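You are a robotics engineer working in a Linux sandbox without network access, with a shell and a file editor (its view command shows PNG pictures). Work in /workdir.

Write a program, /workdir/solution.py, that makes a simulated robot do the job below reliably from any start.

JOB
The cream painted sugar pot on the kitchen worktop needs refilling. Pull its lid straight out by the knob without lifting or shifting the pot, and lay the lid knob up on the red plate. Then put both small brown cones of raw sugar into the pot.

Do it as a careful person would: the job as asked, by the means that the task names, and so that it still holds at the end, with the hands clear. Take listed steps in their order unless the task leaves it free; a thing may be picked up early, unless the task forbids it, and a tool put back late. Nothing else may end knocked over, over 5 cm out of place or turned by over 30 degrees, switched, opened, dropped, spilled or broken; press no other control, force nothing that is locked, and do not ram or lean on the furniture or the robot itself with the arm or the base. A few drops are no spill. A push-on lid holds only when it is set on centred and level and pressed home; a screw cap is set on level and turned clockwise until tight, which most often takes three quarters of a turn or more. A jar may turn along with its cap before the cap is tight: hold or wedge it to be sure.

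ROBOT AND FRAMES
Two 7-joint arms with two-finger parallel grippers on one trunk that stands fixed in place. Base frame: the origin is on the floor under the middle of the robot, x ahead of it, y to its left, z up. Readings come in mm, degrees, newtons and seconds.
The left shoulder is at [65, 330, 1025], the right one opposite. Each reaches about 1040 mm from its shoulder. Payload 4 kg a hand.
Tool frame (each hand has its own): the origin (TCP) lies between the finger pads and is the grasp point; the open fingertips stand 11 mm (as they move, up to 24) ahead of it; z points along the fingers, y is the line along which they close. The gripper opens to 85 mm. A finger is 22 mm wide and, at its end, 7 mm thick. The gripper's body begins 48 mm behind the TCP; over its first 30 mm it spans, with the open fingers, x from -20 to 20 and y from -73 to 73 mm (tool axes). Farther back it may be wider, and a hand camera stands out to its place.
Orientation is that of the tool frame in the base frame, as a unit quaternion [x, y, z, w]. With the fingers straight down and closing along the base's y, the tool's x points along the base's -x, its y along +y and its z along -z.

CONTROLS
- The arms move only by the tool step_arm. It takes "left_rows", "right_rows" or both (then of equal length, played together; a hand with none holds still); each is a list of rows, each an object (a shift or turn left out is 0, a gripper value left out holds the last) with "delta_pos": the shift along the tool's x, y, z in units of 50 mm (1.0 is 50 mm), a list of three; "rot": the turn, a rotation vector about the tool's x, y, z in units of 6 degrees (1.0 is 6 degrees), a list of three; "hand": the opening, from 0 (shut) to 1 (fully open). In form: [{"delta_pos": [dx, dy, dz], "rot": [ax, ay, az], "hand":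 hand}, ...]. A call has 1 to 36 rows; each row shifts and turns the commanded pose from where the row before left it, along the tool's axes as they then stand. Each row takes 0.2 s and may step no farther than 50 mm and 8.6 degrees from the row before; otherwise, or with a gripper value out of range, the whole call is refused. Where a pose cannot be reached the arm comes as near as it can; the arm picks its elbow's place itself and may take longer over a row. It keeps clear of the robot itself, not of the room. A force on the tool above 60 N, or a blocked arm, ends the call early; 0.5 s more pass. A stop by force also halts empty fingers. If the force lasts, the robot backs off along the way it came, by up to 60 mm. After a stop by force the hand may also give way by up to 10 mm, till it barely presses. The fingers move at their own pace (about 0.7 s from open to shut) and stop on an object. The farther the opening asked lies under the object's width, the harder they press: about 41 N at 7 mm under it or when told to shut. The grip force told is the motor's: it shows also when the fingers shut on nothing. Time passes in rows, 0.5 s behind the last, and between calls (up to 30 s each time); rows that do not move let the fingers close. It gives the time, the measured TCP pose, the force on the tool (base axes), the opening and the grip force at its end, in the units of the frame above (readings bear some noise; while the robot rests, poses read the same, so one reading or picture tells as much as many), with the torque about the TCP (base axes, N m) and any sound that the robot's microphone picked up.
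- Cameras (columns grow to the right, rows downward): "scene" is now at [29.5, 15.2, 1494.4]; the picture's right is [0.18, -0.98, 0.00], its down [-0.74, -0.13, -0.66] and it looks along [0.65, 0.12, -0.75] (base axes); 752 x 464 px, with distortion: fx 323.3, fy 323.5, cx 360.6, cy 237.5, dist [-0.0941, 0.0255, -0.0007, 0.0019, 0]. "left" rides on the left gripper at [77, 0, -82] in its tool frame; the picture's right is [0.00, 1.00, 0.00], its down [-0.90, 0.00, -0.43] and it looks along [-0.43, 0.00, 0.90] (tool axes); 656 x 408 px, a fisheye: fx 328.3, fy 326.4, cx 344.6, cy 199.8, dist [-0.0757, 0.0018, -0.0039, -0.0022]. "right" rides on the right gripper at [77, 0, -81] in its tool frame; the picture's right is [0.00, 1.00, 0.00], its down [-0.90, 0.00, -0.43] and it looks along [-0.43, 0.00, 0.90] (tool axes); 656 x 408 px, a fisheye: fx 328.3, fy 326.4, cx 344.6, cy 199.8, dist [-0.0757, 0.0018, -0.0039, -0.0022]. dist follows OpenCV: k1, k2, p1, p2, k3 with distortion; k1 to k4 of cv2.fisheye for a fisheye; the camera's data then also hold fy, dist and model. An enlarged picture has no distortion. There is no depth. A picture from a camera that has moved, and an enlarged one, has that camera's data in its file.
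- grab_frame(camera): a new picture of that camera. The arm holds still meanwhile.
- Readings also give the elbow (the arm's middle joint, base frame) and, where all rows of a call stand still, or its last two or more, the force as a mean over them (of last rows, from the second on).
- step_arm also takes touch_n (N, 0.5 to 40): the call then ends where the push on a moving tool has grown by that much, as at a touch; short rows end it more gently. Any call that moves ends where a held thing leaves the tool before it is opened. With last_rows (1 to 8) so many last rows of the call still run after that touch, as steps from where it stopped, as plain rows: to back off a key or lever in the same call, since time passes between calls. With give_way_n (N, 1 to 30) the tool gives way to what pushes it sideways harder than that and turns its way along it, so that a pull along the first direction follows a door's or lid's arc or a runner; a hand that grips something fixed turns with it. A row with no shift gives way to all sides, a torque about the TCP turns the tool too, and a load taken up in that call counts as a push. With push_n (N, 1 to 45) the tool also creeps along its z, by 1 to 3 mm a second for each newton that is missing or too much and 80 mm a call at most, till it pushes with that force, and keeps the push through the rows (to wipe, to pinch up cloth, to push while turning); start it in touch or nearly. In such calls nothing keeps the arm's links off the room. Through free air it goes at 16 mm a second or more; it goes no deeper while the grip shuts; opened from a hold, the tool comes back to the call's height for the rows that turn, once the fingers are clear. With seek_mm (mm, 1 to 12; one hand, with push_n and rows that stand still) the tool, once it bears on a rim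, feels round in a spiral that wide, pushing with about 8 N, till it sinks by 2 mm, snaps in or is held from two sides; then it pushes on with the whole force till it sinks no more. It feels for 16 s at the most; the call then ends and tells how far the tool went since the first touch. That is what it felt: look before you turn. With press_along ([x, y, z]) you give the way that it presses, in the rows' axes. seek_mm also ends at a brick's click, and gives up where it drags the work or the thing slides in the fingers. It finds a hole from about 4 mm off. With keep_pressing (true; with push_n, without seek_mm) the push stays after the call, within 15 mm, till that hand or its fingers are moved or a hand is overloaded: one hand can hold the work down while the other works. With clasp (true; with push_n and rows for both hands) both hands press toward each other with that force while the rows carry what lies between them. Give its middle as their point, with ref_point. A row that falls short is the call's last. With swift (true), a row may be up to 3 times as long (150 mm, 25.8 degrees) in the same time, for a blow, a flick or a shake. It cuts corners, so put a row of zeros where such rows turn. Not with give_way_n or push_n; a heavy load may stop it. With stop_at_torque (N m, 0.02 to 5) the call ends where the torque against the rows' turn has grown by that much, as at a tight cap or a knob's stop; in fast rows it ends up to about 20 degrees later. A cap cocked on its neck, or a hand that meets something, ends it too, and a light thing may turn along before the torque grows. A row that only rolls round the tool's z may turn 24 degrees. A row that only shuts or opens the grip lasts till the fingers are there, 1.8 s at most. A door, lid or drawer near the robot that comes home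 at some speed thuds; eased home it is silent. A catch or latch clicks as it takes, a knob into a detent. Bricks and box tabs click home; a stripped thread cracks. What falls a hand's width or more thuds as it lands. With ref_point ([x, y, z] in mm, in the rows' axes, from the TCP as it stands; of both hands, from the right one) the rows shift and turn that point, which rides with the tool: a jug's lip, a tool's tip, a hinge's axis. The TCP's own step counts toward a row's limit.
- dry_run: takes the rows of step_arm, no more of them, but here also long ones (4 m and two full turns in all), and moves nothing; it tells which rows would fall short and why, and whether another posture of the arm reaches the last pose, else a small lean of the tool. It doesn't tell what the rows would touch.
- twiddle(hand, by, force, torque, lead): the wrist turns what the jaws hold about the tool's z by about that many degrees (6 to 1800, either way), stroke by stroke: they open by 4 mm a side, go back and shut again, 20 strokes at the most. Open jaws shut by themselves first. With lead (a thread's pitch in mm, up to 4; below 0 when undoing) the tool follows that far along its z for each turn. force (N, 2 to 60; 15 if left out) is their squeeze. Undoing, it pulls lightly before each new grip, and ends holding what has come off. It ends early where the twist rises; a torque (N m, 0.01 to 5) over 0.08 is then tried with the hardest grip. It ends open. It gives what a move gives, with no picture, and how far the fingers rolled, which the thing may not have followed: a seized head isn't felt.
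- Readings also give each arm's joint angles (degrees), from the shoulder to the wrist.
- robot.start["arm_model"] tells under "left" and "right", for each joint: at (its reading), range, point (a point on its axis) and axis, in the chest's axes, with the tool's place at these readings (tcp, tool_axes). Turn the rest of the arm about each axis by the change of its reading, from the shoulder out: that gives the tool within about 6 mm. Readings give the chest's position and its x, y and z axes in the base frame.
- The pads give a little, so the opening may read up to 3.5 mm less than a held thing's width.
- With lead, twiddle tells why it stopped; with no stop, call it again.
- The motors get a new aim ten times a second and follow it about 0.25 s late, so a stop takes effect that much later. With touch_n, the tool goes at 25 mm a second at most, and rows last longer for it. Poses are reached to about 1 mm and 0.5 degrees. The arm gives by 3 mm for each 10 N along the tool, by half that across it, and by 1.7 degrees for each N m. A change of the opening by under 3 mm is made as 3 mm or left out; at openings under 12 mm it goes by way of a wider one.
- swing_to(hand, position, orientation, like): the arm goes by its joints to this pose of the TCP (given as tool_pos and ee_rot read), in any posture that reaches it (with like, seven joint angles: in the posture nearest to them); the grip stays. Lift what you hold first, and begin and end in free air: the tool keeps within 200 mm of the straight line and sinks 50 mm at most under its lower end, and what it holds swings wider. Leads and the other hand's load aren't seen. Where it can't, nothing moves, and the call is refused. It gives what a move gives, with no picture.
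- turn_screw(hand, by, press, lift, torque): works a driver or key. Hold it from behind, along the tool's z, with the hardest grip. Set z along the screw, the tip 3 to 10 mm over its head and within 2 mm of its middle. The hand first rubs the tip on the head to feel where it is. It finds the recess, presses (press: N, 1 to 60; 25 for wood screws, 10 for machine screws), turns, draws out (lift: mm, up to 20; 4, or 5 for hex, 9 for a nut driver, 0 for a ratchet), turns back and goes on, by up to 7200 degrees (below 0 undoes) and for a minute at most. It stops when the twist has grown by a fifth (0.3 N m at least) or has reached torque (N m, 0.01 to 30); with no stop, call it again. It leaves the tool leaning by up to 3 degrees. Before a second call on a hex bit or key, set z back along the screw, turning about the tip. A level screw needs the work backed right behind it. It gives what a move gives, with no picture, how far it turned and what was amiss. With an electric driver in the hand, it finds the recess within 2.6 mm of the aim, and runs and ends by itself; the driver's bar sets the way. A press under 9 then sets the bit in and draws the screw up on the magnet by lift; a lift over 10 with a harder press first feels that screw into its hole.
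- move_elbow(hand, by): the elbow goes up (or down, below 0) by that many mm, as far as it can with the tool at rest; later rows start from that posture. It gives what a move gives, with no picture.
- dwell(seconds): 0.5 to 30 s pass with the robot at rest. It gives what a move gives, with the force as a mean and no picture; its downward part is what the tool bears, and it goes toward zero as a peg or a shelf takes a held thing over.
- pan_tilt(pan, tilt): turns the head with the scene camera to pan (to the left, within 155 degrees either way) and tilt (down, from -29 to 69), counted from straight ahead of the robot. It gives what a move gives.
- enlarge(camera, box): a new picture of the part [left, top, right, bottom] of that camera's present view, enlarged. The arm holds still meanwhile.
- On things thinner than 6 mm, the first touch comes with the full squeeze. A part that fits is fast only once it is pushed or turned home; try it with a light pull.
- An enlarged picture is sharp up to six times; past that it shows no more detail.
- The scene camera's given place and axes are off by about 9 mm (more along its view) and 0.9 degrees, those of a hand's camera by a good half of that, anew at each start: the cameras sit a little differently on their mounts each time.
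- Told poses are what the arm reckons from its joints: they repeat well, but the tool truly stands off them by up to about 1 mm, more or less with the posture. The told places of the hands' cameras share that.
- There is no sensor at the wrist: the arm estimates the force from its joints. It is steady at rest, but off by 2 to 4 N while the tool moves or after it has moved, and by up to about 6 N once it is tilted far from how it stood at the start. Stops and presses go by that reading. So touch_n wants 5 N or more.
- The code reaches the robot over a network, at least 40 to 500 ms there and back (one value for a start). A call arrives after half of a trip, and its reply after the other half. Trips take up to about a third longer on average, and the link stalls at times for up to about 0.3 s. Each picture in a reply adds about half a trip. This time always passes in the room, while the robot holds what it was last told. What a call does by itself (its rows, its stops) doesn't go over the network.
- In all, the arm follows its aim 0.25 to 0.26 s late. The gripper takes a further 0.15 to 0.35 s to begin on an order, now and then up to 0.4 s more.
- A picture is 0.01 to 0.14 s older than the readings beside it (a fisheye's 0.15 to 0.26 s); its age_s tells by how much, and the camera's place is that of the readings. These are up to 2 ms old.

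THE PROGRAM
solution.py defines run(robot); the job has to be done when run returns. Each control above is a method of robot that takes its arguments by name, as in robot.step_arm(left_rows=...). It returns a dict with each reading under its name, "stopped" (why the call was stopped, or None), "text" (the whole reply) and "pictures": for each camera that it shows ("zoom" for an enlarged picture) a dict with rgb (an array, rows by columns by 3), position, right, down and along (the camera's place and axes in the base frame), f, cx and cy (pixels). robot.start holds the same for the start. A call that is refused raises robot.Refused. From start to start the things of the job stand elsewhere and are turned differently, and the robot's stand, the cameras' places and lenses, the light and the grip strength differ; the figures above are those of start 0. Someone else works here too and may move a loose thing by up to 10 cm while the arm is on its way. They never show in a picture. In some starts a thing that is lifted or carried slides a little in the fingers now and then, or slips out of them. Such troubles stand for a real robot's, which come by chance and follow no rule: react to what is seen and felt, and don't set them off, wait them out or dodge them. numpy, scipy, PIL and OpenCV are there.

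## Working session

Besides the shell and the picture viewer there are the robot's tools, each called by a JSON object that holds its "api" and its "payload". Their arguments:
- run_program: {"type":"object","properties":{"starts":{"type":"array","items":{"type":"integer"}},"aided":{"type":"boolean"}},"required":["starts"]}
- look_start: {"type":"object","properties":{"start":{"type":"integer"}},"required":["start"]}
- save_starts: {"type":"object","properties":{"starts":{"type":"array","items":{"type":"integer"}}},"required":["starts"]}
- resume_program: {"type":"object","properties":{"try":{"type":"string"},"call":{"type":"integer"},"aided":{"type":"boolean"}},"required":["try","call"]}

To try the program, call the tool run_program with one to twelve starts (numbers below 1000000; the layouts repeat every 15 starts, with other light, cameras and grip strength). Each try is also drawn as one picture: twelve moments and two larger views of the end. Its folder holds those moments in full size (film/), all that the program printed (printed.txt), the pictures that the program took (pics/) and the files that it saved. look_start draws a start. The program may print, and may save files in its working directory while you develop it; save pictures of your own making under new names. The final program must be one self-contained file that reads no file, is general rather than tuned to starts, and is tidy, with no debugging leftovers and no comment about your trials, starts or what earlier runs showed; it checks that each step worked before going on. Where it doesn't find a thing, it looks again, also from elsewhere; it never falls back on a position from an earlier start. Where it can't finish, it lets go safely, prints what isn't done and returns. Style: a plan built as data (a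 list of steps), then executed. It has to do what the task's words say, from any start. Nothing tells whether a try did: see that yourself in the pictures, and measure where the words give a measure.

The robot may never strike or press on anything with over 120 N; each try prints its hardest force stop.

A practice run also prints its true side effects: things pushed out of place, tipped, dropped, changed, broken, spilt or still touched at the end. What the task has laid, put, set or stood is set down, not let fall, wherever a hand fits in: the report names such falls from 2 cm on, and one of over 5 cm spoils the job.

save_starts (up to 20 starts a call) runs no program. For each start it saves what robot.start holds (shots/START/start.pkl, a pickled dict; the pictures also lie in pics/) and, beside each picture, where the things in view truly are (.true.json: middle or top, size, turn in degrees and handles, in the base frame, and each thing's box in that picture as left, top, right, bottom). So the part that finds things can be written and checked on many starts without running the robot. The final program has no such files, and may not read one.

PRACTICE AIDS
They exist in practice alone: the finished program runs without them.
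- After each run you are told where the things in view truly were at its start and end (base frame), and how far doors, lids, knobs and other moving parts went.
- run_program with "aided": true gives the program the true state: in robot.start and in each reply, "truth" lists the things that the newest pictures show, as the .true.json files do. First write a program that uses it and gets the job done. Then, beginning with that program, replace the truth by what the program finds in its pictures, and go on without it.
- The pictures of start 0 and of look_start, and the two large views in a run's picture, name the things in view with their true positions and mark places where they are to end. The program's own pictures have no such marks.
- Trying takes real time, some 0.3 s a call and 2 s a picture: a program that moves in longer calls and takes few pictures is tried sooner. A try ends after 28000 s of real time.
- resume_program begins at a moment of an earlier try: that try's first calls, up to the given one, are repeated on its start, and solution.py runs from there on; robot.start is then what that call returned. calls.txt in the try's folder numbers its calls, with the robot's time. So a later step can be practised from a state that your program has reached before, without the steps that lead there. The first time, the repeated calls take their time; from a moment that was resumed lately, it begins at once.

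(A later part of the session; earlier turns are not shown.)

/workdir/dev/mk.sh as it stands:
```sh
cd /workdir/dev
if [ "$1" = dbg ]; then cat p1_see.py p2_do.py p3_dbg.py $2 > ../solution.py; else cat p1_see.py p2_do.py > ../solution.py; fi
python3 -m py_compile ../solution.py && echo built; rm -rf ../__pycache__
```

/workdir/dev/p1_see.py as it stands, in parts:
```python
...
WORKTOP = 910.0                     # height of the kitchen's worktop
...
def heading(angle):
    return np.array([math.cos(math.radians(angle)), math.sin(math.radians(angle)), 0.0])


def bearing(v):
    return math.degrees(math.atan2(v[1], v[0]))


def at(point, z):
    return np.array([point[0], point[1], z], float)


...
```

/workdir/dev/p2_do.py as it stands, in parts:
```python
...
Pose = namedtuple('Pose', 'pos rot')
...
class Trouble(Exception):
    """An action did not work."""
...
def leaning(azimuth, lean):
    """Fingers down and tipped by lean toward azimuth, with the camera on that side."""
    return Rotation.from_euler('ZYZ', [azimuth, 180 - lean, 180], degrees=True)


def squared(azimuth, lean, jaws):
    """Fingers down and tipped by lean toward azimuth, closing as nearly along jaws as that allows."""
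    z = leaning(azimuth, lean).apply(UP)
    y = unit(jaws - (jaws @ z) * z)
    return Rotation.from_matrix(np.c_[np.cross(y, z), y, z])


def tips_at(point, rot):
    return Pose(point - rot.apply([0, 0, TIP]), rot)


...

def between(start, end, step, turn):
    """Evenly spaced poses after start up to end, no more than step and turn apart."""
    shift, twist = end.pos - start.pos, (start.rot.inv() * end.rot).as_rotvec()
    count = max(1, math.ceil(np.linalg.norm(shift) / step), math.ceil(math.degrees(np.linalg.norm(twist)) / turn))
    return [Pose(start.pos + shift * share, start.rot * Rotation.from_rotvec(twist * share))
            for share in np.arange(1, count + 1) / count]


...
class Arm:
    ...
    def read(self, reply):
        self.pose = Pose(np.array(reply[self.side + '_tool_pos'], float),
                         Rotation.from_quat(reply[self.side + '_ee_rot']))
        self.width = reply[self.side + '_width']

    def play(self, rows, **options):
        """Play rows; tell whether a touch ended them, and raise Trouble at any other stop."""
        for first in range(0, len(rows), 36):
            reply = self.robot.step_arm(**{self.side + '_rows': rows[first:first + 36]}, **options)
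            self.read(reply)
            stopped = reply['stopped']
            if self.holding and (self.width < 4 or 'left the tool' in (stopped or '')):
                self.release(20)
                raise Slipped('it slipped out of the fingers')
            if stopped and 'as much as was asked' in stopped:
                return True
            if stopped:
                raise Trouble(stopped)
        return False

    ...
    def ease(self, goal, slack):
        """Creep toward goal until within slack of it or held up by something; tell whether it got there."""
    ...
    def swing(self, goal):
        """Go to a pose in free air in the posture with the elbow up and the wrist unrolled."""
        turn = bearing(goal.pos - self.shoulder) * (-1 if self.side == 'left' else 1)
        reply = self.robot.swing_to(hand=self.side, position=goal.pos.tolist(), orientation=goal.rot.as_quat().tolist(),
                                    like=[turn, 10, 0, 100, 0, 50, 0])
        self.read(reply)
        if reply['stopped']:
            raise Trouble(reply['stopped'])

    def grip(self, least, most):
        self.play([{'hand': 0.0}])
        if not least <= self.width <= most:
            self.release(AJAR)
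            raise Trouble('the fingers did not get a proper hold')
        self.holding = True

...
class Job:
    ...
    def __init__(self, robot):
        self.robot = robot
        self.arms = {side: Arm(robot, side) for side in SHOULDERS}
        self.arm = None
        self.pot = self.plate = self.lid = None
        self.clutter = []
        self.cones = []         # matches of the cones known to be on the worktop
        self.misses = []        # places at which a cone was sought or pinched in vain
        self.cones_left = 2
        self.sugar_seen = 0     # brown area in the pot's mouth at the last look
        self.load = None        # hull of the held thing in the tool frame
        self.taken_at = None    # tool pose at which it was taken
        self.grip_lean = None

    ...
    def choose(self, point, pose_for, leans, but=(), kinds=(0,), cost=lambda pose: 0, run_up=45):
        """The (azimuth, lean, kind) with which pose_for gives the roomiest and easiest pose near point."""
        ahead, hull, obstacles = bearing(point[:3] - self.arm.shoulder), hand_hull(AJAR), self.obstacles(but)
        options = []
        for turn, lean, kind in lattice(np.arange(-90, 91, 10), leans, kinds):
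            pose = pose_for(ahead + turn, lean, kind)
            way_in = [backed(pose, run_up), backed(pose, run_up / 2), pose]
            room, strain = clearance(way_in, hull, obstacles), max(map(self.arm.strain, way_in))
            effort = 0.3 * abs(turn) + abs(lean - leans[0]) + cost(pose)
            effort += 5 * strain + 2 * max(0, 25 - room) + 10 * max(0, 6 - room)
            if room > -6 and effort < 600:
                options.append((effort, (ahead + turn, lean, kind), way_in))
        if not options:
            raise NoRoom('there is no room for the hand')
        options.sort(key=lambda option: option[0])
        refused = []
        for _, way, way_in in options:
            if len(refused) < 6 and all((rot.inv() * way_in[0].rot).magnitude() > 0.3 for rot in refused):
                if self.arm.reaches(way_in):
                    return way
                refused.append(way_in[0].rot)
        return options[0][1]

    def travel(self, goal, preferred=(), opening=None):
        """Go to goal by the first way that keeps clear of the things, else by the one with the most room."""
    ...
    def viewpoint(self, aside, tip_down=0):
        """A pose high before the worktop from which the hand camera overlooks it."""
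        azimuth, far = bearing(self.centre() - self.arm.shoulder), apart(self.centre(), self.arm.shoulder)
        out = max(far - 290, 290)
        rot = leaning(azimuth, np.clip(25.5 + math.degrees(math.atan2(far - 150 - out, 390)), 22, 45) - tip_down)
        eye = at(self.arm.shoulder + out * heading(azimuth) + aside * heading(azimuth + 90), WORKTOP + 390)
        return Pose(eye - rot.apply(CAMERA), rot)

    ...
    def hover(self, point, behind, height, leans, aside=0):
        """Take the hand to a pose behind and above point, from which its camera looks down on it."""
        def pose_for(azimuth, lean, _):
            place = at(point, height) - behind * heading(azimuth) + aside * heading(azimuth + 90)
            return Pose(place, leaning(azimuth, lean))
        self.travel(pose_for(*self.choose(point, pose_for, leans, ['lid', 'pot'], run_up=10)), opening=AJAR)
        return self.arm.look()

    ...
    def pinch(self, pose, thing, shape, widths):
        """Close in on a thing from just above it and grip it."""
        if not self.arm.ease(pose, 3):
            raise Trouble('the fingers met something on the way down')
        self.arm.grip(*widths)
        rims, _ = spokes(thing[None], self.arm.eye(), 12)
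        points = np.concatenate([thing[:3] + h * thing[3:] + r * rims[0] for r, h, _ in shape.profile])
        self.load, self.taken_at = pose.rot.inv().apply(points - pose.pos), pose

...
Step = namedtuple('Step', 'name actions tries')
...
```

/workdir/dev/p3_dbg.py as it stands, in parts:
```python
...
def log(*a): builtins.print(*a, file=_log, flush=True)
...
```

```bash
cd /workdir/runs/025_start61; grep -n -E 'step_arm|choose|==|PRINT|dry|DROP' log.txt | sed -E 's/ F \[[^]]*\]//; s/ g [0-9.]+//; s/step_arm/sa/; s/ +/ /g' | awk -F: '$1>58 && $1<140' | cut -c1-140
```

```text
60: choose [ 0. 18. 0.]
61: sa 4 t 58.7 pos [178.4, 622.8, 995.4] w 46.4 J [-118, -10, -42, 126, -12, 44, 14] 
65: sa 13 t 63.0 pos [183.6, 636.2, 952.0] w 46.4 J [-118, 0, -48, 130, -1, 32, 1] 
66: sa 1 t 65.0 pos [183.6, 636.2, 952.1] w 26.8 J [-118, 0, -48, 130, -1, 32, 1] 
67: sa 4 t 66.5 pos [183.6, 636.0, 970.9] w 26.8 J [-118, -3, -46, 127, -6, 37, 6] 
68:== _drop
69: sa 3 t 67.9 pos [192.3, 666.6, 975.2] w 26.8 J [-117, -2, -47, 128, -2, 28, 1] 
70: sa 6 t 69.8 pos [206.8, 724.1, 1059.8] w 40.5 J [-121, 0, -51, 109, 1, 45, -1] 
71: sa 3 t 71.2 pos [201.0, 707.8, 1096.8] w 40.5 J [-122, -6, -47, 106, -8, 53, 7] 
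72: sa 2 t 72.3 pos [200.4, 707.2, 1097.7] w 40.5 J [-122, -6, -46, 106, -8, 53, 7] 
73: choose [ 0. 30. 0.]
74: sa 3 t 73.8 pos [205.5, 729.7, 1061.0] w 46.4 J [-121, -2, -48, 113, -4, 39, 4] 
79: sa 9 t 77.1 pos [195.2, 542.3, 1195.4] w 85.1 J [-112, -28, -21, 100, -22, 87, 31] 
81:DROP 3 [('lid', [342, 585, 936], 0), ('plate', [341, 586, 918], 0), ('sugar', [200, 657, 924], 99), ('pot', [220, 779, 956], 0), ('sugar'
82:== look_for_cones
83: sa 4 t 78.9 pos [136.0, 579.6, 1194.6] w 85.1 J [-112, -22, -13, 99, -19, 86, 39] 
87:== take_cone
88: choose [ 0. 30. 0.]
89: sa 6 t 82.8 pos [134.4, 613.9, 1060.4] w 46.4 J [-112, -24, -16, 128, -26, 51, 42] 
93: choose [ 0. 15. 1.]
94: sa 5 t 86.7 pos [194.6, 643.9, 982.6] w 46.4 J [-120, 0, -52, 121, 0, 43, -4] 
98: sa 13 t 90.8 pos [198.0, 653.0, 939.6] w 46.4 J [-116, 10, -54, 125, 16, 35, -21] 
99: sa 1 t 92.8 pos [198.0, 653.3, 940.1] w 31.5 J [-115, 10, -54, 125, 16, 36, -22] 
100: sa 4 t 94.3 pos [198.4, 652.7, 957.5] w 31.5 J [-118, 7, -56, 123, 11, 39, -16] 
101:== _drop
102: sa 3 t 95.7 pos [200.7, 666.0, 962.4] w 31.5 J [-123, 1, -56, 130, 6, 25, -9] 
103: sa 6 t 97.6 pos [207.8, 710.0, 1059.9] w 40.5 J [-122, -2, -51, 111, -2, 46, 1] 
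104: sa 3 t 98.9 pos [202.7, 694.0, 1096.2] w 40.5 J [-126, -9, -49, 107, -11, 54, 10] 
105: sa 2 t 100.0 pos [202.2, 693.3, 1096.9] w 40.5 J [-126, -9, -48, 107, -12, 54, 10] 
106: choose [ 0. 30. 0.]
107: sa 3 t 101.6 pos [204.1, 732.2, 1061.5] w 46.4 J [-126, -3, -53, 113, -5, 38, 5] 
112: sa 9 t 104.9 pos [195.0, 542.1, 1196.2] w 85.1 J [-111, -28, -20, 100, -22, 87, 31] 
114:DROP 3 [('lid', [342, 585, 936], 0), ('plate', [341, 586, 918], 0), ('sugar', [219, 683, 924], 99), ('pot', [220, 779, 956], 0), ('sugar
115:== look_for_cones
116: sa 4 t 106.7 pos [135.2, 579.8, 1194.9] w 85.1 J [-111, -22, -12, 99, -19, 86, 39] 
120:== take_cone
121: choose [ 0. 30. 0.]
122: sa 7 t 110.7 pos [194.6, 621.8, 1059.4] w 46.4 J [-114, -22, -30, 125, -26, 48, 31] 
126: choose [30. 15. 3.]
127: sa 7 t 115.0 pos [221.1, 668.6, 982.9] w 46.4 J [-175, -21, -96, 114, -21, 51, -6] 
131: sa 13 t 117.4 pos [222.5, 672.4, 972.9] w 46.4 J [-175, -32, -86, 115, -37, 56, 11] 
132:PRINT cycle: the arm fell short of its aim
133:== let_go
134: sa 5 t 119.1 pos [223.1, 660.3, 1016.4] w 46.4 J [-168, -31, -78, 111, -32, 63, 7] 
135:== look_for_cones
136: sa 9 t 121.6 pos [136.6, 579.1, 1195.1] w 85.1 J [-130, -25, -20, 99, -25, 90, 48] 
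```

```bash
cd /workdir/dev; cat > x7.py <<'E'

def _post(job):
    arm = job.arm
    for like in ([0, 10, 0, 100, 0, 50, 0], [80, -35, 60, 100, 30, 60, 0]):
        rng = np.random.default_rng(1)
        def reset():
            goal = job.viewpoint(0); turn = -bearing(goal.pos - arm.shoulder)
            r = job.robot.swing_to(hand='left', position=goal.pos.tolist(), orientation=goal.rot.as_quat().tolist(), like=[like[0] + turn] + like[1:]); arm.read(r)
            log('PRINT reset', [round(v) for v in r['left_joint angles']], r['left_elbow'])
        reset(); bad = 0
        az = bearing(job.pot - arm.shoulder)
        for k in range(14):
            p = at(job.pot - rng.uniform(120, 260) * heading(az) + rng.uniform(-110, 30) * heading(az + 90), WORKTOP + 75)
            a = az + rng.uniform(-60, 60)
            pose = tips_at(p, squared(a, rng.choice([8, 15, 22, 30]), heading(a + 90 + rng.uniform(-40, 40))))
            try:
                job.hover(p, 65, WORKTOP + 150, (25, 30, 35))
                job.travel(pose)
                r = job.robot.dwell(seconds=.5)
                log('PRINT', k, [round(v) for v in r['left_joint angles']], [round(v) for v in r['left_elbow']])
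                job.travel(Pose(at(job.pot - 40 * heading(az), WORKTOP + 180), leaning(az, 30)))
                if k % 2: job.travel(job.viewpoint(70))
            except Trouble as t:
                log('PRINT', k, t); bad += 1
                try: job.travel(job.viewpoint(0))
                except Trouble: pass
                reset()
        job.travel(job.viewpoint(0))
PLAN = PLAN[:1] + [Step('x', [_post], 1)]
E
sh mk.sh dbg x7.py
```

```text
built
```

{"api": "run_program", "payload": {"starts": [76,75]}}

```text
start 76: the program ran to its end; ended at 518 s after 194 calls; force stops 0; side effects: none; picture: runs/026_start76/film.png
truly, at the start (base frame, mm): sugar pot lid middle [220.0, 779.0, 1022.0], turned -90.0 degrees; stall plate middle [341.0, 586.0, 918.0], turned -113.0 degrees; small cone of raw sugar middle [185.0, 642.0, 928.0], turned 144.0 degrees; painted sugar pot middle [220.0, 779.0, 956.0], turned -90.0 degrees; small cone of raw sugar middle [53.0, 584.0, 928.0], turned -48.0 degrees; hand gel pump middle [130.0, 903.0, 1172.0], slid to -0.0 (shut 0.0, open 14.0); tub lid middle [-20.0, 839.0, 1066.0], turned -90.0 degrees; hand gel bottle middle [130.0, 919.0, 1020.0], turned 0.0 degrees; storage tub middle [-20.0, 839.0, 985.0], turned -90.0 degrees
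truly, at the end (base frame, mm): sugar pot lid middle [220.0, 779.0, 1022.0], turned -90.0 degrees; stall plate middle [341.0, 586.0, 918.0], turned -113.0 degrees; small cone of raw sugar middle [185.0, 642.0, 928.0], turned 144.0 degrees; painted sugar pot middle [220.0, 779.0, 956.0], turned -90.0 degrees; small cone of raw sugar middle [53.0, 584.0, 928.0], turned -48.0 degrees; jar of mayonnaise middle [520.0, -190.0, 845.0], turned -70.0 degrees; hand gel bottle middle [130.0, 919.0, 1020.0], turned 0.0 degrees; storage tub middle [-20.0, 839.0, 985.0], turned -90.0 degrees
truly, parts that move: hand gel pump slides from 0 (shut) to 14 (open) mm: -0 at the start, -0 to -0 on the way, -0 at the end; back right burner knob turns from 0 (shut) to 160 (open) degrees: -0 at the start, -0 to -0 on the way, -0 at the end; front right burner knob turns from 0 (shut) to 160 (open) degrees: 0 at the start, 0 to 0 on the way, 0 at the end
Done: the lid lies on the plate and both cones are in the pot.

start 75: the program ran to its end; ended at 502 s after 194 calls; force stops 0; side effects: none; picture: runs/026_start75/film.png
truly, at the start (base frame, mm): sugar pot lid middle [744.0, 433.0, 1022.0], turned 115.0 degrees; stall plate middle [773.0, 221.0, 918.0], turned -135.0 degrees; small cone of raw sugar middle [678.0, 337.0, 928.0], turned -68.0 degrees; painted sugar pot middle [744.0, 433.0, 956.0], turned 115.0 degrees; small cone of raw sugar middle [515.0, 285.0, 928.0], turned 165.0 degrees; back right burner knob middle [265.0, 463.0, 845.0], turned to -0.0 degrees (shut 0.0, open 160.0); tub lid middle [653.0, 610.0, 1066.0], turned -135.0 degrees; front right burner knob middle [194.0, 534.0, 845.0], turned to 0.0 degrees (shut 0.0, open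 160.0); storage tub middle [653.0, 610.0, 985.0], turned -135.0 degrees
truly, at the end (base frame, mm): sugar pot lid middle [744.0, 433.0, 1022.0], turned 115.0 degrees; stall plate middle [773.0, 221.0, 918.0], turned -135.0 degrees; small cone of raw sugar middle [678.0, 337.0, 928.0], turned -68.0 degrees; painted sugar pot middle [744.0, 433.0, 956.0], turned 115.0 degrees; small cone of raw sugar middle [578.0, 240.0, 928.0], turned 165.0 degrees; tub lid middle [653.0, 610.0, 1066.0], turned -135.0 degrees; storage tub middle [653.0, 610.0, 985.0], turned -135.0 degrees; hand gel pump middle [804.0, 550.0, 1172.0], slid to -0.0 (shut 0.0, open 14.0); jar of mayonnaise middle [304.0, -502.0, 845.0], turned -115.0 degrees; back right burner knob middle [265.0, 463.0, 845.0], turned to -0.0 degrees (shut 0.0, open 160.0)
truly, parts that move: back right burner knob turns from 0 (shut) to 160 (open) degrees: -0 at the start, -0 to -0 on the way, -0 at the end; front right burner knob turns from 0 (shut) to 160 (open) degrees: 0 at the start, 0 to 0 on the way, 0 at the end; hand gel pump slides from 0 (shut) to 14 (open) mm: -0 at the start, -0 to -0 on the way, -0 at the end; back middle burner knob turns from 0 (shut) to 160 (open) degrees: 0 at the start, 0 to 0 on the way, 0 at the end
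Done: the lid lies on the plate and both cones are in the pot.
```

```bash
cd /workdir/runs; for r in 026_start76 026_start75; do grep PRINT $r/log.txt | cut -c7-100 | sed 's/, /,/g' > /tmp/a; paste <(head -n $(( $(grep -n reset /tmp/a | awk -F: '{print $1}' | while read n; do sed -n "$((n+1))p" /tmp/a | grep -q '^0 ' && echo $n; done | tail -1) - 1 )) /tmp/a) <(tail -n +$(grep -n reset /tmp/a | awk -F: '{print $1}' | while read n; do sed -n "$((n+1))p" /tmp/a | grep -q '^0 ' && echo $n; done | tail -1) /tmp/a) | column -t -s$'\t'; done
```

```text
bash: column: command not found
bash: column: command not found
```

```bash
cd /workdir/runs; for r in 026_start76 026_start75; do grep PRINT $r/log.txt | cut -c7-100 | sed 's/, /,/g' | grep -v Done; done
```

```text
reset [-61,-24,-1,100,-1,81,1] [-27.0,183.8,1409.9]
0 [-94,-8,14,130,-33,57,-69] [59,270,1441]
1 [-132,-23,-29,136,-42,48,-116] [165,203,1412]
2 [-65,-11,0,132,11,30,140] [22,261,1438]
3 [-158,-12,-70,118,-28,61,-99] [146,286,1434]
4 [-91,5,-41,110,11,62,124] [53,366,1444]
5 [-58,-21,4,131,12,58,134] [-24,208,1419]
6 [-42,4,-2,111,17,64,115] [81,356,1444]
7 [-11,-24,29,133,33,56,88] [-105,304,1411]
8 [38,-33,69,120,44,66,118] [-111,473,1382]
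9 [51,-58,42,126,43,97,94] [-159,611,1250]
9 the arm fell short of its aim
reset [-60,-24,-1,101,-1,81,0] [-29.9,185.0,1410.0]
10 [-19,-6,34,119,11,61,102] [20,323,1444]
11 [-102,-8,-21,121,-10,61,-152] [67,266,1441]
12 [-65,6,-34,114,29,62,55] [71,368,1444]
13 [-111,-6,-19,128,-38,58,-90] [72,283,1443]
reset [0,-30,22,101,24,88,-35] [-146.0,335.0,1391.9]
0 [-29,-24,59,131,-7,46,-102] [-89,256,1411]
1 [-67,-20,12,137,-10,35,-157] [-1,203,1421]
2 [12,-26,52,133,53,49,94] [-116,377,1404]
3 [-62,-4,11,120,-12,55,-120] [43,309,1445]
4 [-17,2,37,113,5,60,132] [76,342,1445]
5 [23,-41,38,132,39,83,81] [-188,442,1346]
6 [69,-28,85,113,42,81,85] [3,513,1400]
7 [37,-44,41,134,50,85,53] [-168,511,1329]
8 [58,-59,55,119,60,97,94] [-125,636,1247]
9 [56,-62,40,126,43,102,89] [-142,639,1227]
9 the arm fell short of its aim
reset [-1,-30,22,101,24,89,-34] [-145.7,334.1,1392.1]
10 [55,-47,59,120,47,92,47] [-109,583,1316]
11 [-53,-10,21,122,-2,60,-164] [14,279,1440]
12 [-13,3,21,116,24,59,61] [85,342,1445]
13 [-63,-8,23,130,-33,54,-97] [31,285,1442]
reset [-8,-17,-5,111,-5,41,5] [-61.1,319.0,1427.9]
0 [-20,17,11,102,-39,53,-80] [175,378,1427]
1 [-6,11,10,110,-20,32,-150] [141,344,1438]
2 [-46,28,-58,100,50,43,112] [188,474,1399]
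3 [-19,24,-12,85,-6,60,-127] [221,390,1409]
4 [-30,46,-70,73,49,85,108] [310,488,1324]
5 [-40,14,-40,104,21,55,132] [129,396,1435]
6 [-13,35,-40,75,37,78,115] [289,388,1373]
7 [-19,13,-19,105,17,44,118] [143,365,1436]
8 [-24,29,-31,81,18,59,157] [240,419,1395]
9 [-26,18,-23,95,4,62,175] [171,390,1426]
9 the arm fell short of its aim
reset [-8,-17,-5,111,-5,41,5] [-62.0,317.9,1427.0]
10 [-12,24,-15,85,12,66,109] [224,369,1411]
11 [1,20,18,91,-13,65,-154] [205,334,1420]
12 [-11,33,-42,82,45,72,62] [279,380,1380]
13 [-30,21,-16,97,-27,53,-109] [189,410,1417]
reset [50,-22,30,111,31,48,-30] [-34.9,452.0,1415.8]
0 [20,29,72,103,-61,74,-63] [263,267,1388]
1 [45,27,83,112,-59,52,-116] [207,200,1397]
2 [1,17,10,102,1,32,153] [186,332,1426]
3 [27,33,62,87,-44,74,-96] [271,232,1375]
4 [5,29,5,75,3,70,141] [266,317,1392]
5 [41,14,59,106,-8,53,161] [145,266,1432]
6 [40,36,54,78,-17,71,156] [259,174,1361]
7 [45,17,62,107,-17,44,150] [158,245,1425]
8 [2,25,11,83,-7,57,176] [242,329,1404]
9 [120,-47,86,96,49,81,135] [224,585,1317]
9 the arm fell short of its aim
reset [51,-22,30,111,33,48,-31] [-34.9,455.0,1415.0]
10 [29,27,46,86,-17,68,134] [234,242,1398]
11 [35,53,102,91,-60,99,-113] [347,146,1272]
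12 [50,38,64,84,-20,62,112] [235,137,1355]
13 [31,46,89,99,-73,96,-75] [327,182,1315]
```

```bash
cd /workdir/dev; python3 - <<'E'
s=open('p2_do.py').read()
def rep(a,b):
    global s
    assert s.count(a)==1,a
    s=s.replace(a,b)
rep('''        """Go to a pose in free air in the posture with the elbow up and the wrist unrolled."""
        turn = bearing(goal.pos - self.shoulder) * (-1 if self.side == 'left' else 1)
        reply = self.robot.swing_to(hand=self.side, position=goal.pos.tolist(), orientation=goal.rot.as_quat().tolist(),
                                    like=[turn, 10, 0, 100, 0, 50, 0])
''','''        """Go to a pose in free air, in a posture with the elbow up and the rolling joints far from their ends."""
        outward = bearing(goal.pos - self.shoulder) * (1 if self.side == 'left' else -1)
        reply = self.robot.swing_to(hand=self.side, position=goal.pos.tolist(), like=[0, -20, outward / 2, 100, 0, 60, 0],
                                    orientation=goal.rot.as_quat().tolist())
''')
rep('''        self.misses = []        # places at which a cone was sought or pinched in vain
''','''        self.visits = []        # places at which a cone has been sought from close by
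        self.botched = []       # tool poses at which a pinch has failed
''')
s=s.replace('self.misses','self.visits').replace('missed','visited')
rep('''            if room > -6 and effort < 600:''','''            effort += 50 * sum(alike(pose, other) for other in self.botched)
            if room > -6 and effort < 600:''')
rep("all((rot.inv() * way_in[0].rot).magnitude() > 0.3 for rot in refused)","not any(alike(way_in[-1], other) for other in refused)")
rep("refused.append(way_in[0].rot)","refused.append(way_in[-1])")
rep('''def between(''','''def alike(a, b):
    return np.linalg.norm(a.pos - b.pos) < 25 and (a.rot.inv() * b.rot).magnitude() < 0.3


def between(''')
rep('''        if not self.arm.ease(pose, 3):
            raise Trouble('the fingers met something on the way down')
        self.arm.grip(*widths)
''','''        self.botched.append(pose)
        if not self.arm.ease(pose, 3):
            raise Trouble('the fingers met something on the way down')
        self.arm.grip(*widths)
        self.botched.pop()
''')
open('p2_do.py','w').write(s)
E
sh mk.sh dbg
```

```text
built
```

{"api": "run_program", "payload": {"starts": [70,86,144,126,136,125,149,104,141,167,106,73], "aided": true}}

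```text
start 70: the program ran to its end; ended at 111 s after 80 calls; force stops 0; side effects: none; picture: runs/027_start70/film.png
truly, at the start (base frame, mm): sugar pot lid middle [875.0, 400.0, 1022.0], turned -53.0 degrees; stall plate middle [788.0, 206.0, 918.0], turned -138.0 degrees; small cone of raw sugar middle [516.0, 424.0, 928.0], turned 141.0 degrees; painted sugar pot middle [875.0, 400.0, 956.0], turned -53.0 degrees; small cone of raw sugar middle [666.0, 354.0, 928.0], turned 103.0 degrees; back right burner knob middle [336.0, 463.0, 845.0], turned to -0.0 degrees (shut 0.0, open 160.0); front right burner knob middle [265.0, 534.0, 845.0], turned to 0.0 degrees (shut 0.0, open 160.0)
truly, at the end (base frame, mm): sugar pot lid middle [787.0, 203.0, 936.0], turned -71.0 degrees; stall plate middle [788.0, 206.0, 918.0], turned -138.0 degrees; small cone of raw sugar middle [897.0, 398.0, 966.0], turned 130.0 degrees; painted sugar pot middle [875.0, 400.0, 956.0], turned -53.0 degrees; small cone of raw sugar middle [879.0, 408.0, 932.0], turned 110.0 degrees; tub lid middle [687.0, 614.0, 1066.0], turned -135.0 degrees; hand gel pump middle [838.0, 554.0, 1172.0], slid to -0.0 (shut 0.0, open 14.0); storage tub middle [687.0, 614.0, 985.0], turned -135.0 degrees; jar of mayonnaise middle [375.0, -502.0, 845.0], turned -115.0 degrees; back right burner knob middle [336.0, 463.0, 845.0], turned to -0.0 degrees (shut 0.0, open 160.0); hand gel bottle middle [849.0, 565.0, 1020.0], turned -45.0 degrees
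truly, parts that move: back right burner knob turns from 0 (shut) to 160 (open) degrees: -0 at the start, -0 to -0 on the way, -0 at the end; front right burner knob turns from 0 (shut) to 160 (open) degrees: 0 at the start, 0 to 0 on the way, 0 at the end; hand gel pump slides from 0 (shut) to 14 (open) mm: -0 at the start, -0 to -0 on the way, -0 at the end; back middle burner knob turns from 0 (shut) to 160 (open) degrees: 0 at the start, 0 to 0 on the way, 0 at the end
Done: the lid lies on the plate and both cones are in the pot.

start 86: the program ran to its end; ended at 148 s after 91 calls; force stops 0; side effects: none; picture: runs/027_start86/film.png
truly, at the start (base frame, mm): sugar pot lid middle [753.0, 445.0, 1022.0], turned 47.0 degrees; stall plate middle [786.0, 246.0, 918.0], turned -135.0 degrees; small cone of raw sugar middle [650.0, 407.0, 928.0], turned 60.0 degrees; painted sugar pot middle [753.0, 445.0, 956.0], turned 47.0 degrees; small cone of raw sugar middle [611.0, 528.0, 928.0], turned -44.0 degrees; back right burner knob middle [300.0, 498.0, 845.0], turned to -0.0 degrees (shut 0.0, open 160.0)
truly, at the end (base frame, mm): sugar pot lid middle [787.0, 246.0, 936.0], turned 30.0 degrees; stall plate middle [786.0, 246.0, 918.0], turned -135.0 degrees; small cone of raw sugar middle [741.0, 436.0, 932.0], turned -1.0 degrees; painted sugar pot middle [753.0, 445.0, 956.0], turned 47.0 degrees; small cone of raw sugar middle [764.0, 458.0, 934.0], turned -64.0 degrees; tub lid middle [666.0, 635.0, 1066.0], turned -135.0 degrees; jar of mayonnaise middle [340.0, -467.0, 845.0], turned -115.0 degrees; storage tub middle [666.0, 635.0, 985.0], turned -135.0 degrees; back right burner knob middle [300.0, 498.0, 845.0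], turned to -0.0 degrees (shut 0.0, open 160.0)
truly, parts that move: back right burner knob turns from 0 (shut) to 160 (open) degrees: -0 at the start, -0 to -0 on the way, -0 at the end; hand gel pump slides from 0 (shut) to 14 (open) mm: -0 at the start, -0 to -0 on the way, -0 at the end; front right burner knob turns from 0 (shut) to 160 (open) degrees: 0 at the start, 0 to 0 on the way, 0 at the end
put the first cone into the pot: the cone has moved
Done: the lid lies on the plate and both cones are in the pot.

start 144: the program ran to its end; ended at 228 s after 156 calls; force stops 0; side effects: none; picture: runs/027_start144/film.png
truly, at the start (base frame, mm): sugar pot lid middle [781.0, 452.0, 1022.0], turned 144.0 degrees; stall plate middle [745.0, 182.0, 918.0], turned 40.0 degrees; small cone of raw sugar middle [692.0, 356.0, 928.0], turned -144.0 degrees; painted sugar pot middle [781.0, 452.0, 956.0], turned 144.0 degrees; small cone of raw sugar middle [602.0, 477.0, 928.0], turned -150.0 degrees; back right burner knob middle [265.0, 463.0, 845.0], turned to -0.0 degrees (shut 0.0, open 160.0); front right burner knob middle [194.0, 534.0, 845.0], turned to 0.0 degrees (shut 0.0, open 160.0); tub lid middle [657.0, 615.0, 1066.0], turned -135.0 degrees; back middle burner knob middle [120.0, 608.0, 845.0], turned to 0.0 degrees (shut 0.0, open 160.0)
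truly, at the end (base frame, mm): sugar pot lid middle [744.0, 175.0, 936.0], turned 156.0 degrees; stall plate middle [744.0, 175.0, 918.0], turned 42.0 degrees; small cone of raw sugar middle [796.0, 450.0, 932.0], turned -95.0 degrees; painted sugar pot middle [781.0, 452.0, 956.0], turned 144.0 degrees; small cone of raw sugar middle [790.0, 454.0, 968.0], turned -159.0 degrees; tub lid middle [657.0, 615.0, 1066.0], turned -135.0 degrees; hand gel pump middle [808.0, 554.0, 1172.0], slid to -0.0 (shut 0.0, open 14.0); storage tub middle [657.0, 615.0, 985.0], turned -135.0 degrees; jar of mayonnaise middle [304.0, -502.0, 845.0], turned -115.0 degrees; back right burner knob middle [265.0, 463.0, 845.0], turned to -0.0 degrees (shut 0.0, open 160.0)
truly, parts that move: back right burner knob turns from 0 (shut) to 160 (open) degrees: -0 at the start, -0 to -0 on the way, -0 at the end; front right burner knob turns from 0 (shut) to 160 (open) degrees: 0 at the start, 0 to 0 on the way, 0 at the end; back middle burner knob turns from 0 (shut) to 160 (open) degrees: 0 at the start, 0 to 0 on the way, 0 at the end; hand gel pump slides from 0 (shut) to 14 (open) mm: -0 at the start, -0 to -0 on the way, -0 at the end
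lay the lid on the plate: it slipped out of the fingers
lay the lid on the plate: it slipped out of the fingers
put the second cone into the pot: no new cone shows in the pot
Done: the lid lies on the plate and both cones are in the pot.

start 126: the program ran to its end; ended at 121 s after 79 calls; force stops 0; side effects: none; picture: runs/027_start126/film.png
truly, at the start (base frame, mm): sugar pot lid middle [816.0, 364.0, 1022.0], turned -135.0 degrees; stall plate middle [809.0, 187.0, 918.0], turned -135.0 degrees; small cone of raw sugar middle [563.0, 387.0, 928.0], turned -45.0 degrees; painted sugar pot middle [816.0, 364.0, 956.0], turned -135.0 degrees; small cone of raw sugar middle [717.0, 385.0, 928.0], turned 124.0 degrees; back right burner knob middle [335.0, 463.0, 845.0], turned to -0.0 degrees (shut 0.0, open 160.0); front right burner knob middle [265.0, 534.0, 845.0], turned to 0.0 degrees (shut 0.0, open 160.0)
truly, at the end (base frame, mm): sugar pot lid middle [807.0, 189.0, 936.0], turned -149.0 degrees; stall plate middle [809.0, 187.0, 918.0], turned -135.0 degrees; small cone of raw sugar middle [832.0, 368.0, 934.0], turned -73.0 degrees; painted sugar pot middle [816.0, 364.0, 956.0], turned -135.0 degrees; small cone of raw sugar middle [801.0, 361.0, 932.0], turned 130.0 degrees; tub lid middle [689.0, 576.0, 1066.0], turned -135.0 degrees; hand gel pump middle [840.0, 515.0, 1172.0], slid to -0.0 (shut 0.0, open 14.0); storage tub middle [689.0, 576.0, 985.0], turned -135.0 degrees; jar of mayonnaise middle [375.0, -502.0, 845.0], turned -115.0 degrees; back right burner knob middle [335.0, 463.0, 845.0], turned to -0.0 degrees (shut 0.0, open 160.0); hand gel bottle middle [851.0, 526.0, 1020.0], turned -45.0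 degrees
truly, parts that move: back right burner knob turns from 0 (shut) to 160 (open) degrees: -0 at the start, -0 to -0 on the way, -0 at the end; front right burner knob turns from 0 (shut) to 160 (open) degrees: 0 at the start, 0 to 0 on the way, 0 at the end; hand gel pump slides from 0 (shut) to 14 (open) mm: -0 at the start, -0 to -0 on the way, -0 at the end; back middle burner knob turns from 0 (shut) to 160 (open) degrees: 0 at the start, 0 to 0 on the way, 0 at the end
Done: the lid lies on the plate and both cones are in the pot.

start 136: the program ran to its end; ended at 121 s after 79 calls; force stops 0; side effects: none; picture: runs/027_start136/film.png
truly, at the start (base frame, mm): sugar pot lid middle [220.0, 779.0, 1022.0], turned -90.0 degrees; stall plate middle [341.0, 586.0, 918.0], turned -113.0 degrees; small cone of raw sugar middle [185.0, 642.0, 928.0], turned 144.0 degrees; painted sugar pot middle [220.0, 779.0, 956.0], turned -90.0 degrees; small cone of raw sugar middle [53.0, 584.0, 928.0], turned -48.0 degrees
truly, at the end (base frame, mm): sugar pot lid middle [341.0, 588.0, 936.0], turned -148.0 degrees; stall plate middle [341.0, 586.0, 918.0], turned -113.0 degrees; small cone of raw sugar middle [227.0, 783.0, 932.0], turned 139.0 degrees; painted sugar pot middle [220.0, 779.0, 956.0], turned -90.0 degrees; small cone of raw sugar middle [221.0, 786.0, 968.0], turned -9.0 degrees; hand gel pump middle [130.0, 903.0, 1172.0], slid to -0.0 (shut 0.0, open 14.0); tub lid middle [-20.0, 839.0, 1066.0], turned -90.0 degrees; hand gel bottle middle [130.0, 919.0, 1020.0], turned 0.0 degrees; storage tub middle [-20.0, 839.0, 985.0], turned -90.0 degrees; jar of mayonnaise middle [520.0, -190.0, 845.0], turned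 -70.0 degrees
truly, parts that move: hand gel pump slides from 0 (shut) to 14 (open) mm: -0 at the start, -0 to -0 on the way, -0 at the end; back right burner knob turns from 0 (shut) to 160 (open) degrees: -0 at the start, -0 to -0 on the way, -0 at the end; front right burner knob turns from 0 (shut) to 160 (open) degrees: 0 at the start, 0 to 0 on the way, 0 at the end
Done: the lid lies on the plate and both cones are in the pot.

start 125: the program ran to its end; ended at 139 s after 80 calls; force stops 0; side effects: none; picture: runs/027_start125/film.png
truly, at the start (base frame, mm): sugar pot lid middle [711.0, 405.0, 1022.0], turned -65.0 degrees; stall plate middle [779.0, 187.0, 918.0], turned -124.0 degrees; small cone of raw sugar middle [531.0, 272.0, 928.0], turned -44.0 degrees; painted sugar pot middle [711.0, 405.0, 956.0], turned -65.0 degrees; small cone of raw sugar middle [388.0, 428.0, 928.0], turned 164.0 degrees; back right burner knob middle [265.0, 463.0, 845.0], turned to -0.0 degrees (shut 0.0, open 160.0); front right burner knob middle [194.0, 534.0, 845.0], turned to 0.0 degrees (shut 0.0, open 160.0); tub lid middle [653.0, 611.0, 1066.0], turned -135.0 degrees; back middle burner knob middle [120.0, 608.0, 845.0], turned to 0.0 degrees (shut 0.0, open 160.0); storage tub middle [653.0, 611.0, 985.0], turned -135.0 degrees
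truly, at the end (base frame, mm): sugar pot lid middle [778.0, 189.0, 936.0], turned -84.0 degrees; stall plate middle [779.0, 187.0, 918.0], turned -124.0 degrees; small cone of raw sugar middle [696.0, 413.0, 933.0], turned -30.0 degrees; painted sugar pot middle [711.0, 405.0, 956.0], turned -66.0 degrees; small cone of raw sugar middle [728.0, 405.0, 935.0], turned 127.0 degrees; jar of mayonnaise middle [304.0, -502.0, 845.0], turned -115.0 degrees; storage tub middle [653.0, 611.0, 985.0], turned -135.0 degrees; back right burner knob middle [265.0, 463.0, 845.0], turned to -0.0 degrees (shut 0.0, open 160.0); hand gel pump middle [805.0, 550.0, 1172.0], slid to -0.0 (shut 0.0, open 14.0)
truly, parts that move: back right burner knob turns from 0 (shut) to 160 (open) degrees: -0 at the start, -0 to -0 on the way, -0 at the end; front right burner knob turns from 0 (shut) to 160 (open) degrees: 0 at the start, 0 to 0 on the way, 0 at the end; back middle burner knob turns from 0 (shut) to 160 (open) degrees: 0 at the start, 0 to 0 on the way, 0 at the end; hand gel pump slides from 0 (shut) to 14 (open) mm: -0 at the start, -0 to -0 on the way, -0 at the end; oven knob turns from 0 (shut) to 210 (open) degrees: -0 at the start, -0 to -0 on the way, -0 at the end
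Done: the lid lies on the plate and both cones are in the pot.

start 149: the program ran to its end; ended at 102 s after 79 calls; force stops 0; side effects: none; picture: runs/027_start149/film.png
truly, at the start (base frame, mm): sugar pot lid middle [732.0, 351.0, 1022.0], turned -135.0 degrees; stall plate middle [725.0, 174.0, 918.0], turned -135.0 degrees; small cone of raw sugar middle [593.0, 271.0, 928.0], turned 78.0 degrees; painted sugar pot middle [732.0, 351.0, 956.0], turned -135.0 degrees; small cone of raw sugar middle [614.0, 382.0, 928.0], turned -79.0 degrees; tub lid middle [605.0, 563.0, 1066.0], turned -135.0 degrees; storage tub middle [605.0, 563.0, 985.0], turned -135.0 degrees; back right burner knob middle [265.0, 463.0, 845.0], turned to -0.0 degrees (shut 0.0, open 160.0); hand gel pump middle [756.0, 502.0, 1172.0], slid to -0.0 (shut 0.0, open 14.0); front right burner knob middle [194.0, 534.0, 845.0], turned to 0.0 degrees (shut 0.0, open 160.0)
truly, at the end (base frame, mm): sugar pot lid middle [725.0, 175.0, 936.0], turned -150.0 degrees; stall plate middle [725.0, 174.0, 918.0], turned -135.0 degrees; small cone of raw sugar middle [741.0, 352.0, 968.0], turned 86.0 degrees; painted sugar pot middle [732.0, 351.0, 956.0], turned -135.0 degrees; small cone of raw sugar middle [736.0, 352.0, 932.0], turned -76.0 degrees; tub lid middle [605.0, 563.0, 1066.0], turned -135.0 degrees; hand gel pump middle [756.0, 502.0, 1172.0], slid to -0.0 (shut 0.0, open 14.0); storage tub middle [605.0, 563.0, 985.0], turned -135.0 degrees; back right burner knob middle [265.0, 463.0, 845.0], turned to -0.0 degrees (shut 0.0, open 160.0); jar of mayonnaise middle [304.0, -502.0, 845.0], turned -115.0 degrees; hand gel bottle middle [768.0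, 514.0, 1020.0], turned -45.0 degrees
truly, parts that move: back right burner knob turns from 0 (shut) to 160 (open) degrees: -0 at the start, -0 to -0 on the way, -0 at the end; hand gel pump slides from 0 (shut) to 14 (open) mm: -0 at the start, -0 to -0 on the way, -0 at the end; front right burner knob turns from 0 (shut) to 160 (open) degrees: 0 at the start, 0 to 0 on the way, 0 at the end
Done: the lid lies on the plate and both cones are in the pot.

start 104: the program ran to its end; ended at 106 s after 79 calls; force stops 0; side effects: none; picture: runs/027_start104/film.png
truly, at the start (base frame, mm): sugar pot lid middle [733.0, 351.0, 1022.0], turned -135.0 degrees; stall plate middle [725.0, 174.0, 918.0], turned -135.0 degrees; small cone of raw sugar middle [593.0, 271.0, 928.0], turned 78.0 degrees; painted sugar pot middle [733.0, 351.0, 956.0], turned -135.0 degrees; small cone of raw sugar middle [614.0, 382.0, 928.0], turned -79.0 degrees; tub lid middle [605.0, 563.0, 1066.0], turned -135.0 degrees; back right burner knob middle [265.0, 463.0, 845.0], turned to -0.0 degrees (shut 0.0, open 160.0); storage tub middle [605.0, 563.0, 985.0], turned -135.0 degrees; front right burner knob middle [194.0, 534.0, 845.0], turned to 0.0 degrees (shut 0.0, open 160.0)
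truly, at the end (base frame, mm): sugar pot lid middle [727.0, 174.0, 936.0], turned -150.0 degrees; stall plate middle [726.0, 174.0, 918.0], turned -135.0 degrees; small cone of raw sugar middle [743.0, 351.0, 968.0], turned 87.0 degrees; painted sugar pot middle [733.0, 351.0, 956.0], turned -135.0 degrees; small cone of raw sugar middle [740.0, 353.0, 932.0], turned -82.0 degrees; tub lid middle [605.0, 563.0, 1066.0], turned -135.0 degrees; hand gel pump middle [757.0, 502.0, 1172.0], slid to -0.0 (shut 0.0, open 14.0); storage tub middle [605.0, 563.0, 985.0], turned -135.0 degrees; jar of mayonnaise middle [304.0, -502.0, 845.0], turned -115.0 degrees; back right burner knob middle [265.0, 463.0, 845.0], turned to -0.0 degrees (shut 0.0, open 160.0); hand gel bottle middle [768.0, 513.0, 1020.0], turned -45.0 degrees
truly, parts that move: back right burner knob turns from 0 (shut) to 160 (open) degrees: -0 at the start, -0 to -0 on the way, -0 at the end; front right burner knob turns from 0 (shut) to 160 (open) degrees: 0 at the start, 0 to 0 on the way, 0 at the end; hand gel pump slides from 0 (shut) to 14 (open) mm: -0 at the start, -0 to -0 on the way, -0 at the end
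Done: the lid lies on the plate and both cones are in the pot.

start 141: the program ran to its end; ended at 491 s after 284 calls; force stops 0; side effects: painted sugar pot tipped; painted sugar pot was pushed out of place; picture: runs/027_start141/film.png
truly, at the start (base frame, mm): sugar pot lid middle [816.0, 363.0, 1022.0], turned -135.0 degrees; stall plate middle [809.0, 187.0, 918.0], turned -135.0 degrees; small cone of raw sugar middle [564.0, 387.0, 928.0], turned -45.0 degrees; painted sugar pot middle [816.0, 363.0, 956.0], turned -135.0 degrees; small cone of raw sugar middle [717.0, 385.0, 928.0], turned 124.0 degrees; back right burner knob middle [336.0, 463.0, 845.0], turned to -0.0 degrees (shut 0.0, open 160.0); tub lid middle [689.0, 576.0, 1066.0], turned -135.0 degrees; front right burner knob middle [265.0, 534.0, 845.0], turned to 0.0 degrees (shut 0.0, open 160.0); storage tub middle [689.0, 576.0, 985.0], turned -135.0 degrees; back middle burner knob middle [191.0, 608.0, 845.0], turned to 0.0 degrees (shut 0.0, open 160.0)
truly, at the end (base frame, mm): sugar pot lid middle [809.0, 185.0, 936.0], turned -149.0 degrees; stall plate middle [809.0, 186.0, 918.0], turned -135.0 degrees; small cone of raw sugar middle [564.0, 387.0, 928.0], turned -45.0 degrees; painted sugar pot middle [870.0, 306.0, 959.0], turned -140.0 degrees; small cone of raw sugar middle [703.0, 344.0, 928.0], turned -94.0 degrees; tub lid middle [689.0, 576.0, 1066.0], turned -135.0 degrees; hand gel pump middle [840.0, 515.0, 1172.0], slid to -0.0 (shut 0.0, open 14.0); storage tub middle [689.0, 576.0, 985.0], turned -135.0 degrees; back right burner knob middle [336.0, 463.0, 845.0], turned to -0.0 degrees (shut 0.0, open 160.0); jar of mayonnaise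 middle [375.0, -502.0, 845.0], turned -115.0 degrees; hand gel bottle middle [851.0, 526.0, 1020.0], turned -45.0 degrees
truly, parts that move: back right burner knob turns from 0 (shut) to 160 (open) degrees: -0 at the start, -0 to -0 on the way, -0 at the end; front right burner knob turns from 0 (shut) to 160 (open) degrees: 0 at the start, 0 to 0 on the way, 0 at the end; back middle burner knob turns from 0 (shut) to 160 (open) degrees: 0 at the start, 0 to 0 on the way, 0 at the end; hand gel pump slides from 0 (shut) to 14 (open) mm: -0 at the start, -0 to -0 on the way, -0 at the end; pan cupboard door turns from 0 (shut) to 90 (open) degrees: 0 at the start, 0 to 0 on the way, 0 at the end
put the first cone into the pot: the cone has moved
put the first cone into the pot: the pot is out of sight
put the first cone into the pot: the pot does not stay in its place
put the first cone into the pot: the pot is out of sight
put the first cone into the pot: the pot does not stay in its place
put the first cone into the pot: it slipped out of the fingers
put the first cone into the pot: the pot does not stay in its place
let go: it slipped out of the fingers
put the first cone into the pot: it slipped out of the fingers
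put the first cone into the pot: the pot does not stay in its place
put the first cone into the pot: the pot is out of sight
Not done: put the first cone into the pot; put the second cone into the pot; see that the lid still lies on the plate; take the hand clear

start 167: the program ran to its end; ended at 108 s after 80 calls; force stops 0; side effects: none; picture: runs/027_start167/film.png
truly, at the start (base frame, mm): sugar pot lid middle [732.0, 351.0, 1022.0], turned -135.0 degrees; stall plate middle [725.0, 174.0, 918.0], turned -135.0 degrees; small cone of raw sugar middle [409.0, 374.0, 928.0], turned -138.0 degrees; painted sugar pot middle [732.0, 351.0, 956.0], turned -135.0 degrees; small cone of raw sugar middle [590.0, 369.0, 928.0], turned 37.0 degrees; tub lid middle [605.0, 563.0, 1066.0], turned -135.0 degrees; back right burner knob middle [265.0, 463.0, 845.0], turned to -0.0 degrees (shut 0.0, open 160.0); storage tub middle [605.0, 563.0, 985.0], turned -135.0 degrees; front right burner knob middle [194.0, 534.0, 845.0], turned to 0.0 degrees (shut 0.0, open 160.0); hand gel pump middle [756.0, 502.0, 1172.0], slid to -0.0 (shut 0.0, open 14.0)
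truly, at the end (base frame, mm): sugar pot lid middle [727.0, 175.0, 936.0], turned -148.0 degrees; stall plate middle [726.0, 174.0, 918.0], turned -135.0 degrees; small cone of raw sugar middle [742.0, 353.0, 968.0], turned -123.0 degrees; painted sugar pot middle [733.0, 351.0, 956.0], turned -135.0 degrees; small cone of raw sugar middle [745.0, 357.0, 932.0], turned -5.0 degrees; tub lid middle [605.0, 563.0, 1066.0], turned -135.0 degrees; hand gel pump middle [756.0, 502.0, 1172.0], slid to -0.0 (shut 0.0, open 14.0); storage tub middle [605.0, 563.0, 985.0], turned -135.0 degrees; back right burner knob middle [265.0, 463.0, 845.0], turned to -0.0 degrees (shut 0.0, open 160.0); jar of mayonnaise middle [304.0, -502.0, 845.0], turned -115.0 degrees; hand gel bottle middle [768.0, 514.0, 1020.0], turned -45.0 degrees
truly, parts that move: back right burner knob turns from 0 (shut) to 160 (open) degrees: -0 at the start, -0 to -0 on the way, -0 at the end; front right burner knob turns from 0 (shut) to 160 (open) degrees: 0 at the start, 0 to 0 on the way, 0 at the end; hand gel pump slides from 0 (shut) to 14 (open) mm: -0 at the start, -0 to -0 on the way, -0 at the end; back middle burner knob turns from 0 (shut) to 160 (open) degrees: 0 at the start, 0 to 0 on the way, 0 at the end
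Done: the lid lies on the plate and both cones are in the pot.

start 106: the program ran to its end; ended at 123 s after 79 calls; force stops 0; side effects: none; picture: runs/027_start106/film.png
truly, at the start (base frame, mm): sugar pot lid middle [220.0, 779.0, 1022.0], turned -90.0 degrees; stall plate middle [341.0, 586.0, 918.0], turned -113.0 degrees; small cone of raw sugar middle [185.0, 642.0, 928.0], turned 144.0 degrees; painted sugar pot middle [220.0, 779.0, 956.0], turned -90.0 degrees; small cone of raw sugar middle [53.0, 584.0, 928.0], turned -48.0 degrees; jar of mayonnaise middle [520.0, -190.0, 845.0], turned -70.0 degrees
truly, at the end (base frame, mm): sugar pot lid middle [341.0, 586.0, 936.0], turned -148.0 degrees; stall plate middle [341.0, 586.0, 918.0], turned -113.0 degrees; small cone of raw sugar middle [210.0, 768.0, 932.0], turned 143.0 degrees; painted sugar pot middle [220.0, 779.0, 956.0], turned -90.0 degrees; small cone of raw sugar middle [230.0, 793.0, 934.0], turned -30.0 degrees; hand gel pump middle [130.0, 903.0, 1172.0], slid to -0.0 (shut 0.0, open 14.0); tub lid middle [-20.0, 839.0, 1066.0], turned -90.0 degrees; jar of mayonnaise middle [520.0, -190.0, 845.0], turned -70.0 degrees; hand gel bottle middle [130.0, 919.0, 1020.0], turned 0.0 degrees; storage tub middle [-20.0, 839.0, 985.0], turned -90.0 degrees
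truly, parts that move: hand gel pump slides from 0 (shut) to 14 (open) mm: -0 at the start, -0 to -0 on the way, -0 at the end; back right burner knob turns from 0 (shut) to 160 (open) degrees: -0 at the start, -0 to -0 on the way, -0 at the end; front right burner knob turns from 0 (shut) to 160 (open) degrees: 0 at the start, 0 to 0 on the way, 0 at the end
Done: the lid lies on the plate and both cones are in the pot.

start 73: the program ran to its end; ended at 126 s after 80 calls; force stops 0; side effects: none; picture: runs/027_start73/film.png
truly, at the start (base frame, mm): sugar pot lid middle [801.0, 480.0, 1022.0], turned 147.0 degrees; stall plate middle [803.0, 252.0, 918.0], turned -135.0 degrees; small cone of raw sugar middle [478.0, 441.0, 928.0], turned 24.0 degrees; painted sugar pot middle [801.0, 480.0, 956.0], turned 147.0 degrees; small cone of raw sugar middle [560.0, 420.0, 928.0], turned 6.0 degrees; back right burner knob middle [300.0, 498.0, 845.0], turned to -0.0 degrees (shut 0.0, open 160.0); front right burner knob middle [229.0, 569.0, 845.0], turned to 0.0 degrees (shut 0.0, open 160.0); back middle burner knob middle [155.0, 643.0, 845.0], turned to 0.0 degrees (shut 0.0, open 160.0); tub lid middle [683.0, 641.0, 1066.0], turned -135.0 degrees
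truly, at the end (base frame, mm): sugar pot lid middle [802.0, 250.0, 936.0], turned 130.0 degrees; stall plate middle [803.0, 252.0, 918.0], turned -135.0 degrees; small cone of raw sugar middle [783.0, 490.0, 937.0], turned -15.0 degrees; painted sugar pot middle [801.0, 480.0, 956.0], turned 147.0 degrees; small cone of raw sugar middle [809.0, 469.0, 928.0], turned -58.0 degrees; tub lid middle [683.0, 641.0, 1066.0], turned -135.0 degrees; jar of mayonnaise middle [340.0, -467.0, 845.0], turned -115.0 degrees; storage tub middle [683.0, 641.0, 985.0], turned -135.0 degrees; back right burner knob middle [300.0, 498.0, 845.0], turned to -0.0 degrees (shut 0.0, open 160.0); hand gel bottle middle [846.0, 591.0, 1020.0], turned -45.0 degrees
truly, parts that move: back right burner knob turns from 0 (shut) to 160 (open) degrees: -0 at the start, -0 to -0 on the way, -0 at the end; front right burner knob turns from 0 (shut) to 160 (open) degrees: 0 at the start, 0 to 0 on the way, 0 at the end; back middle burner knob turns from 0 (shut) to 160 (open) degrees: 0 at the start, 0 to 0 on the way, 0 at the end; hand gel pump slides from 0 (shut) to 14 (open) mm: -0 at the start, -0 to -0 on the way, -0 at the end
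Done: the lid lies on the plate and both cones are in the pot.
```

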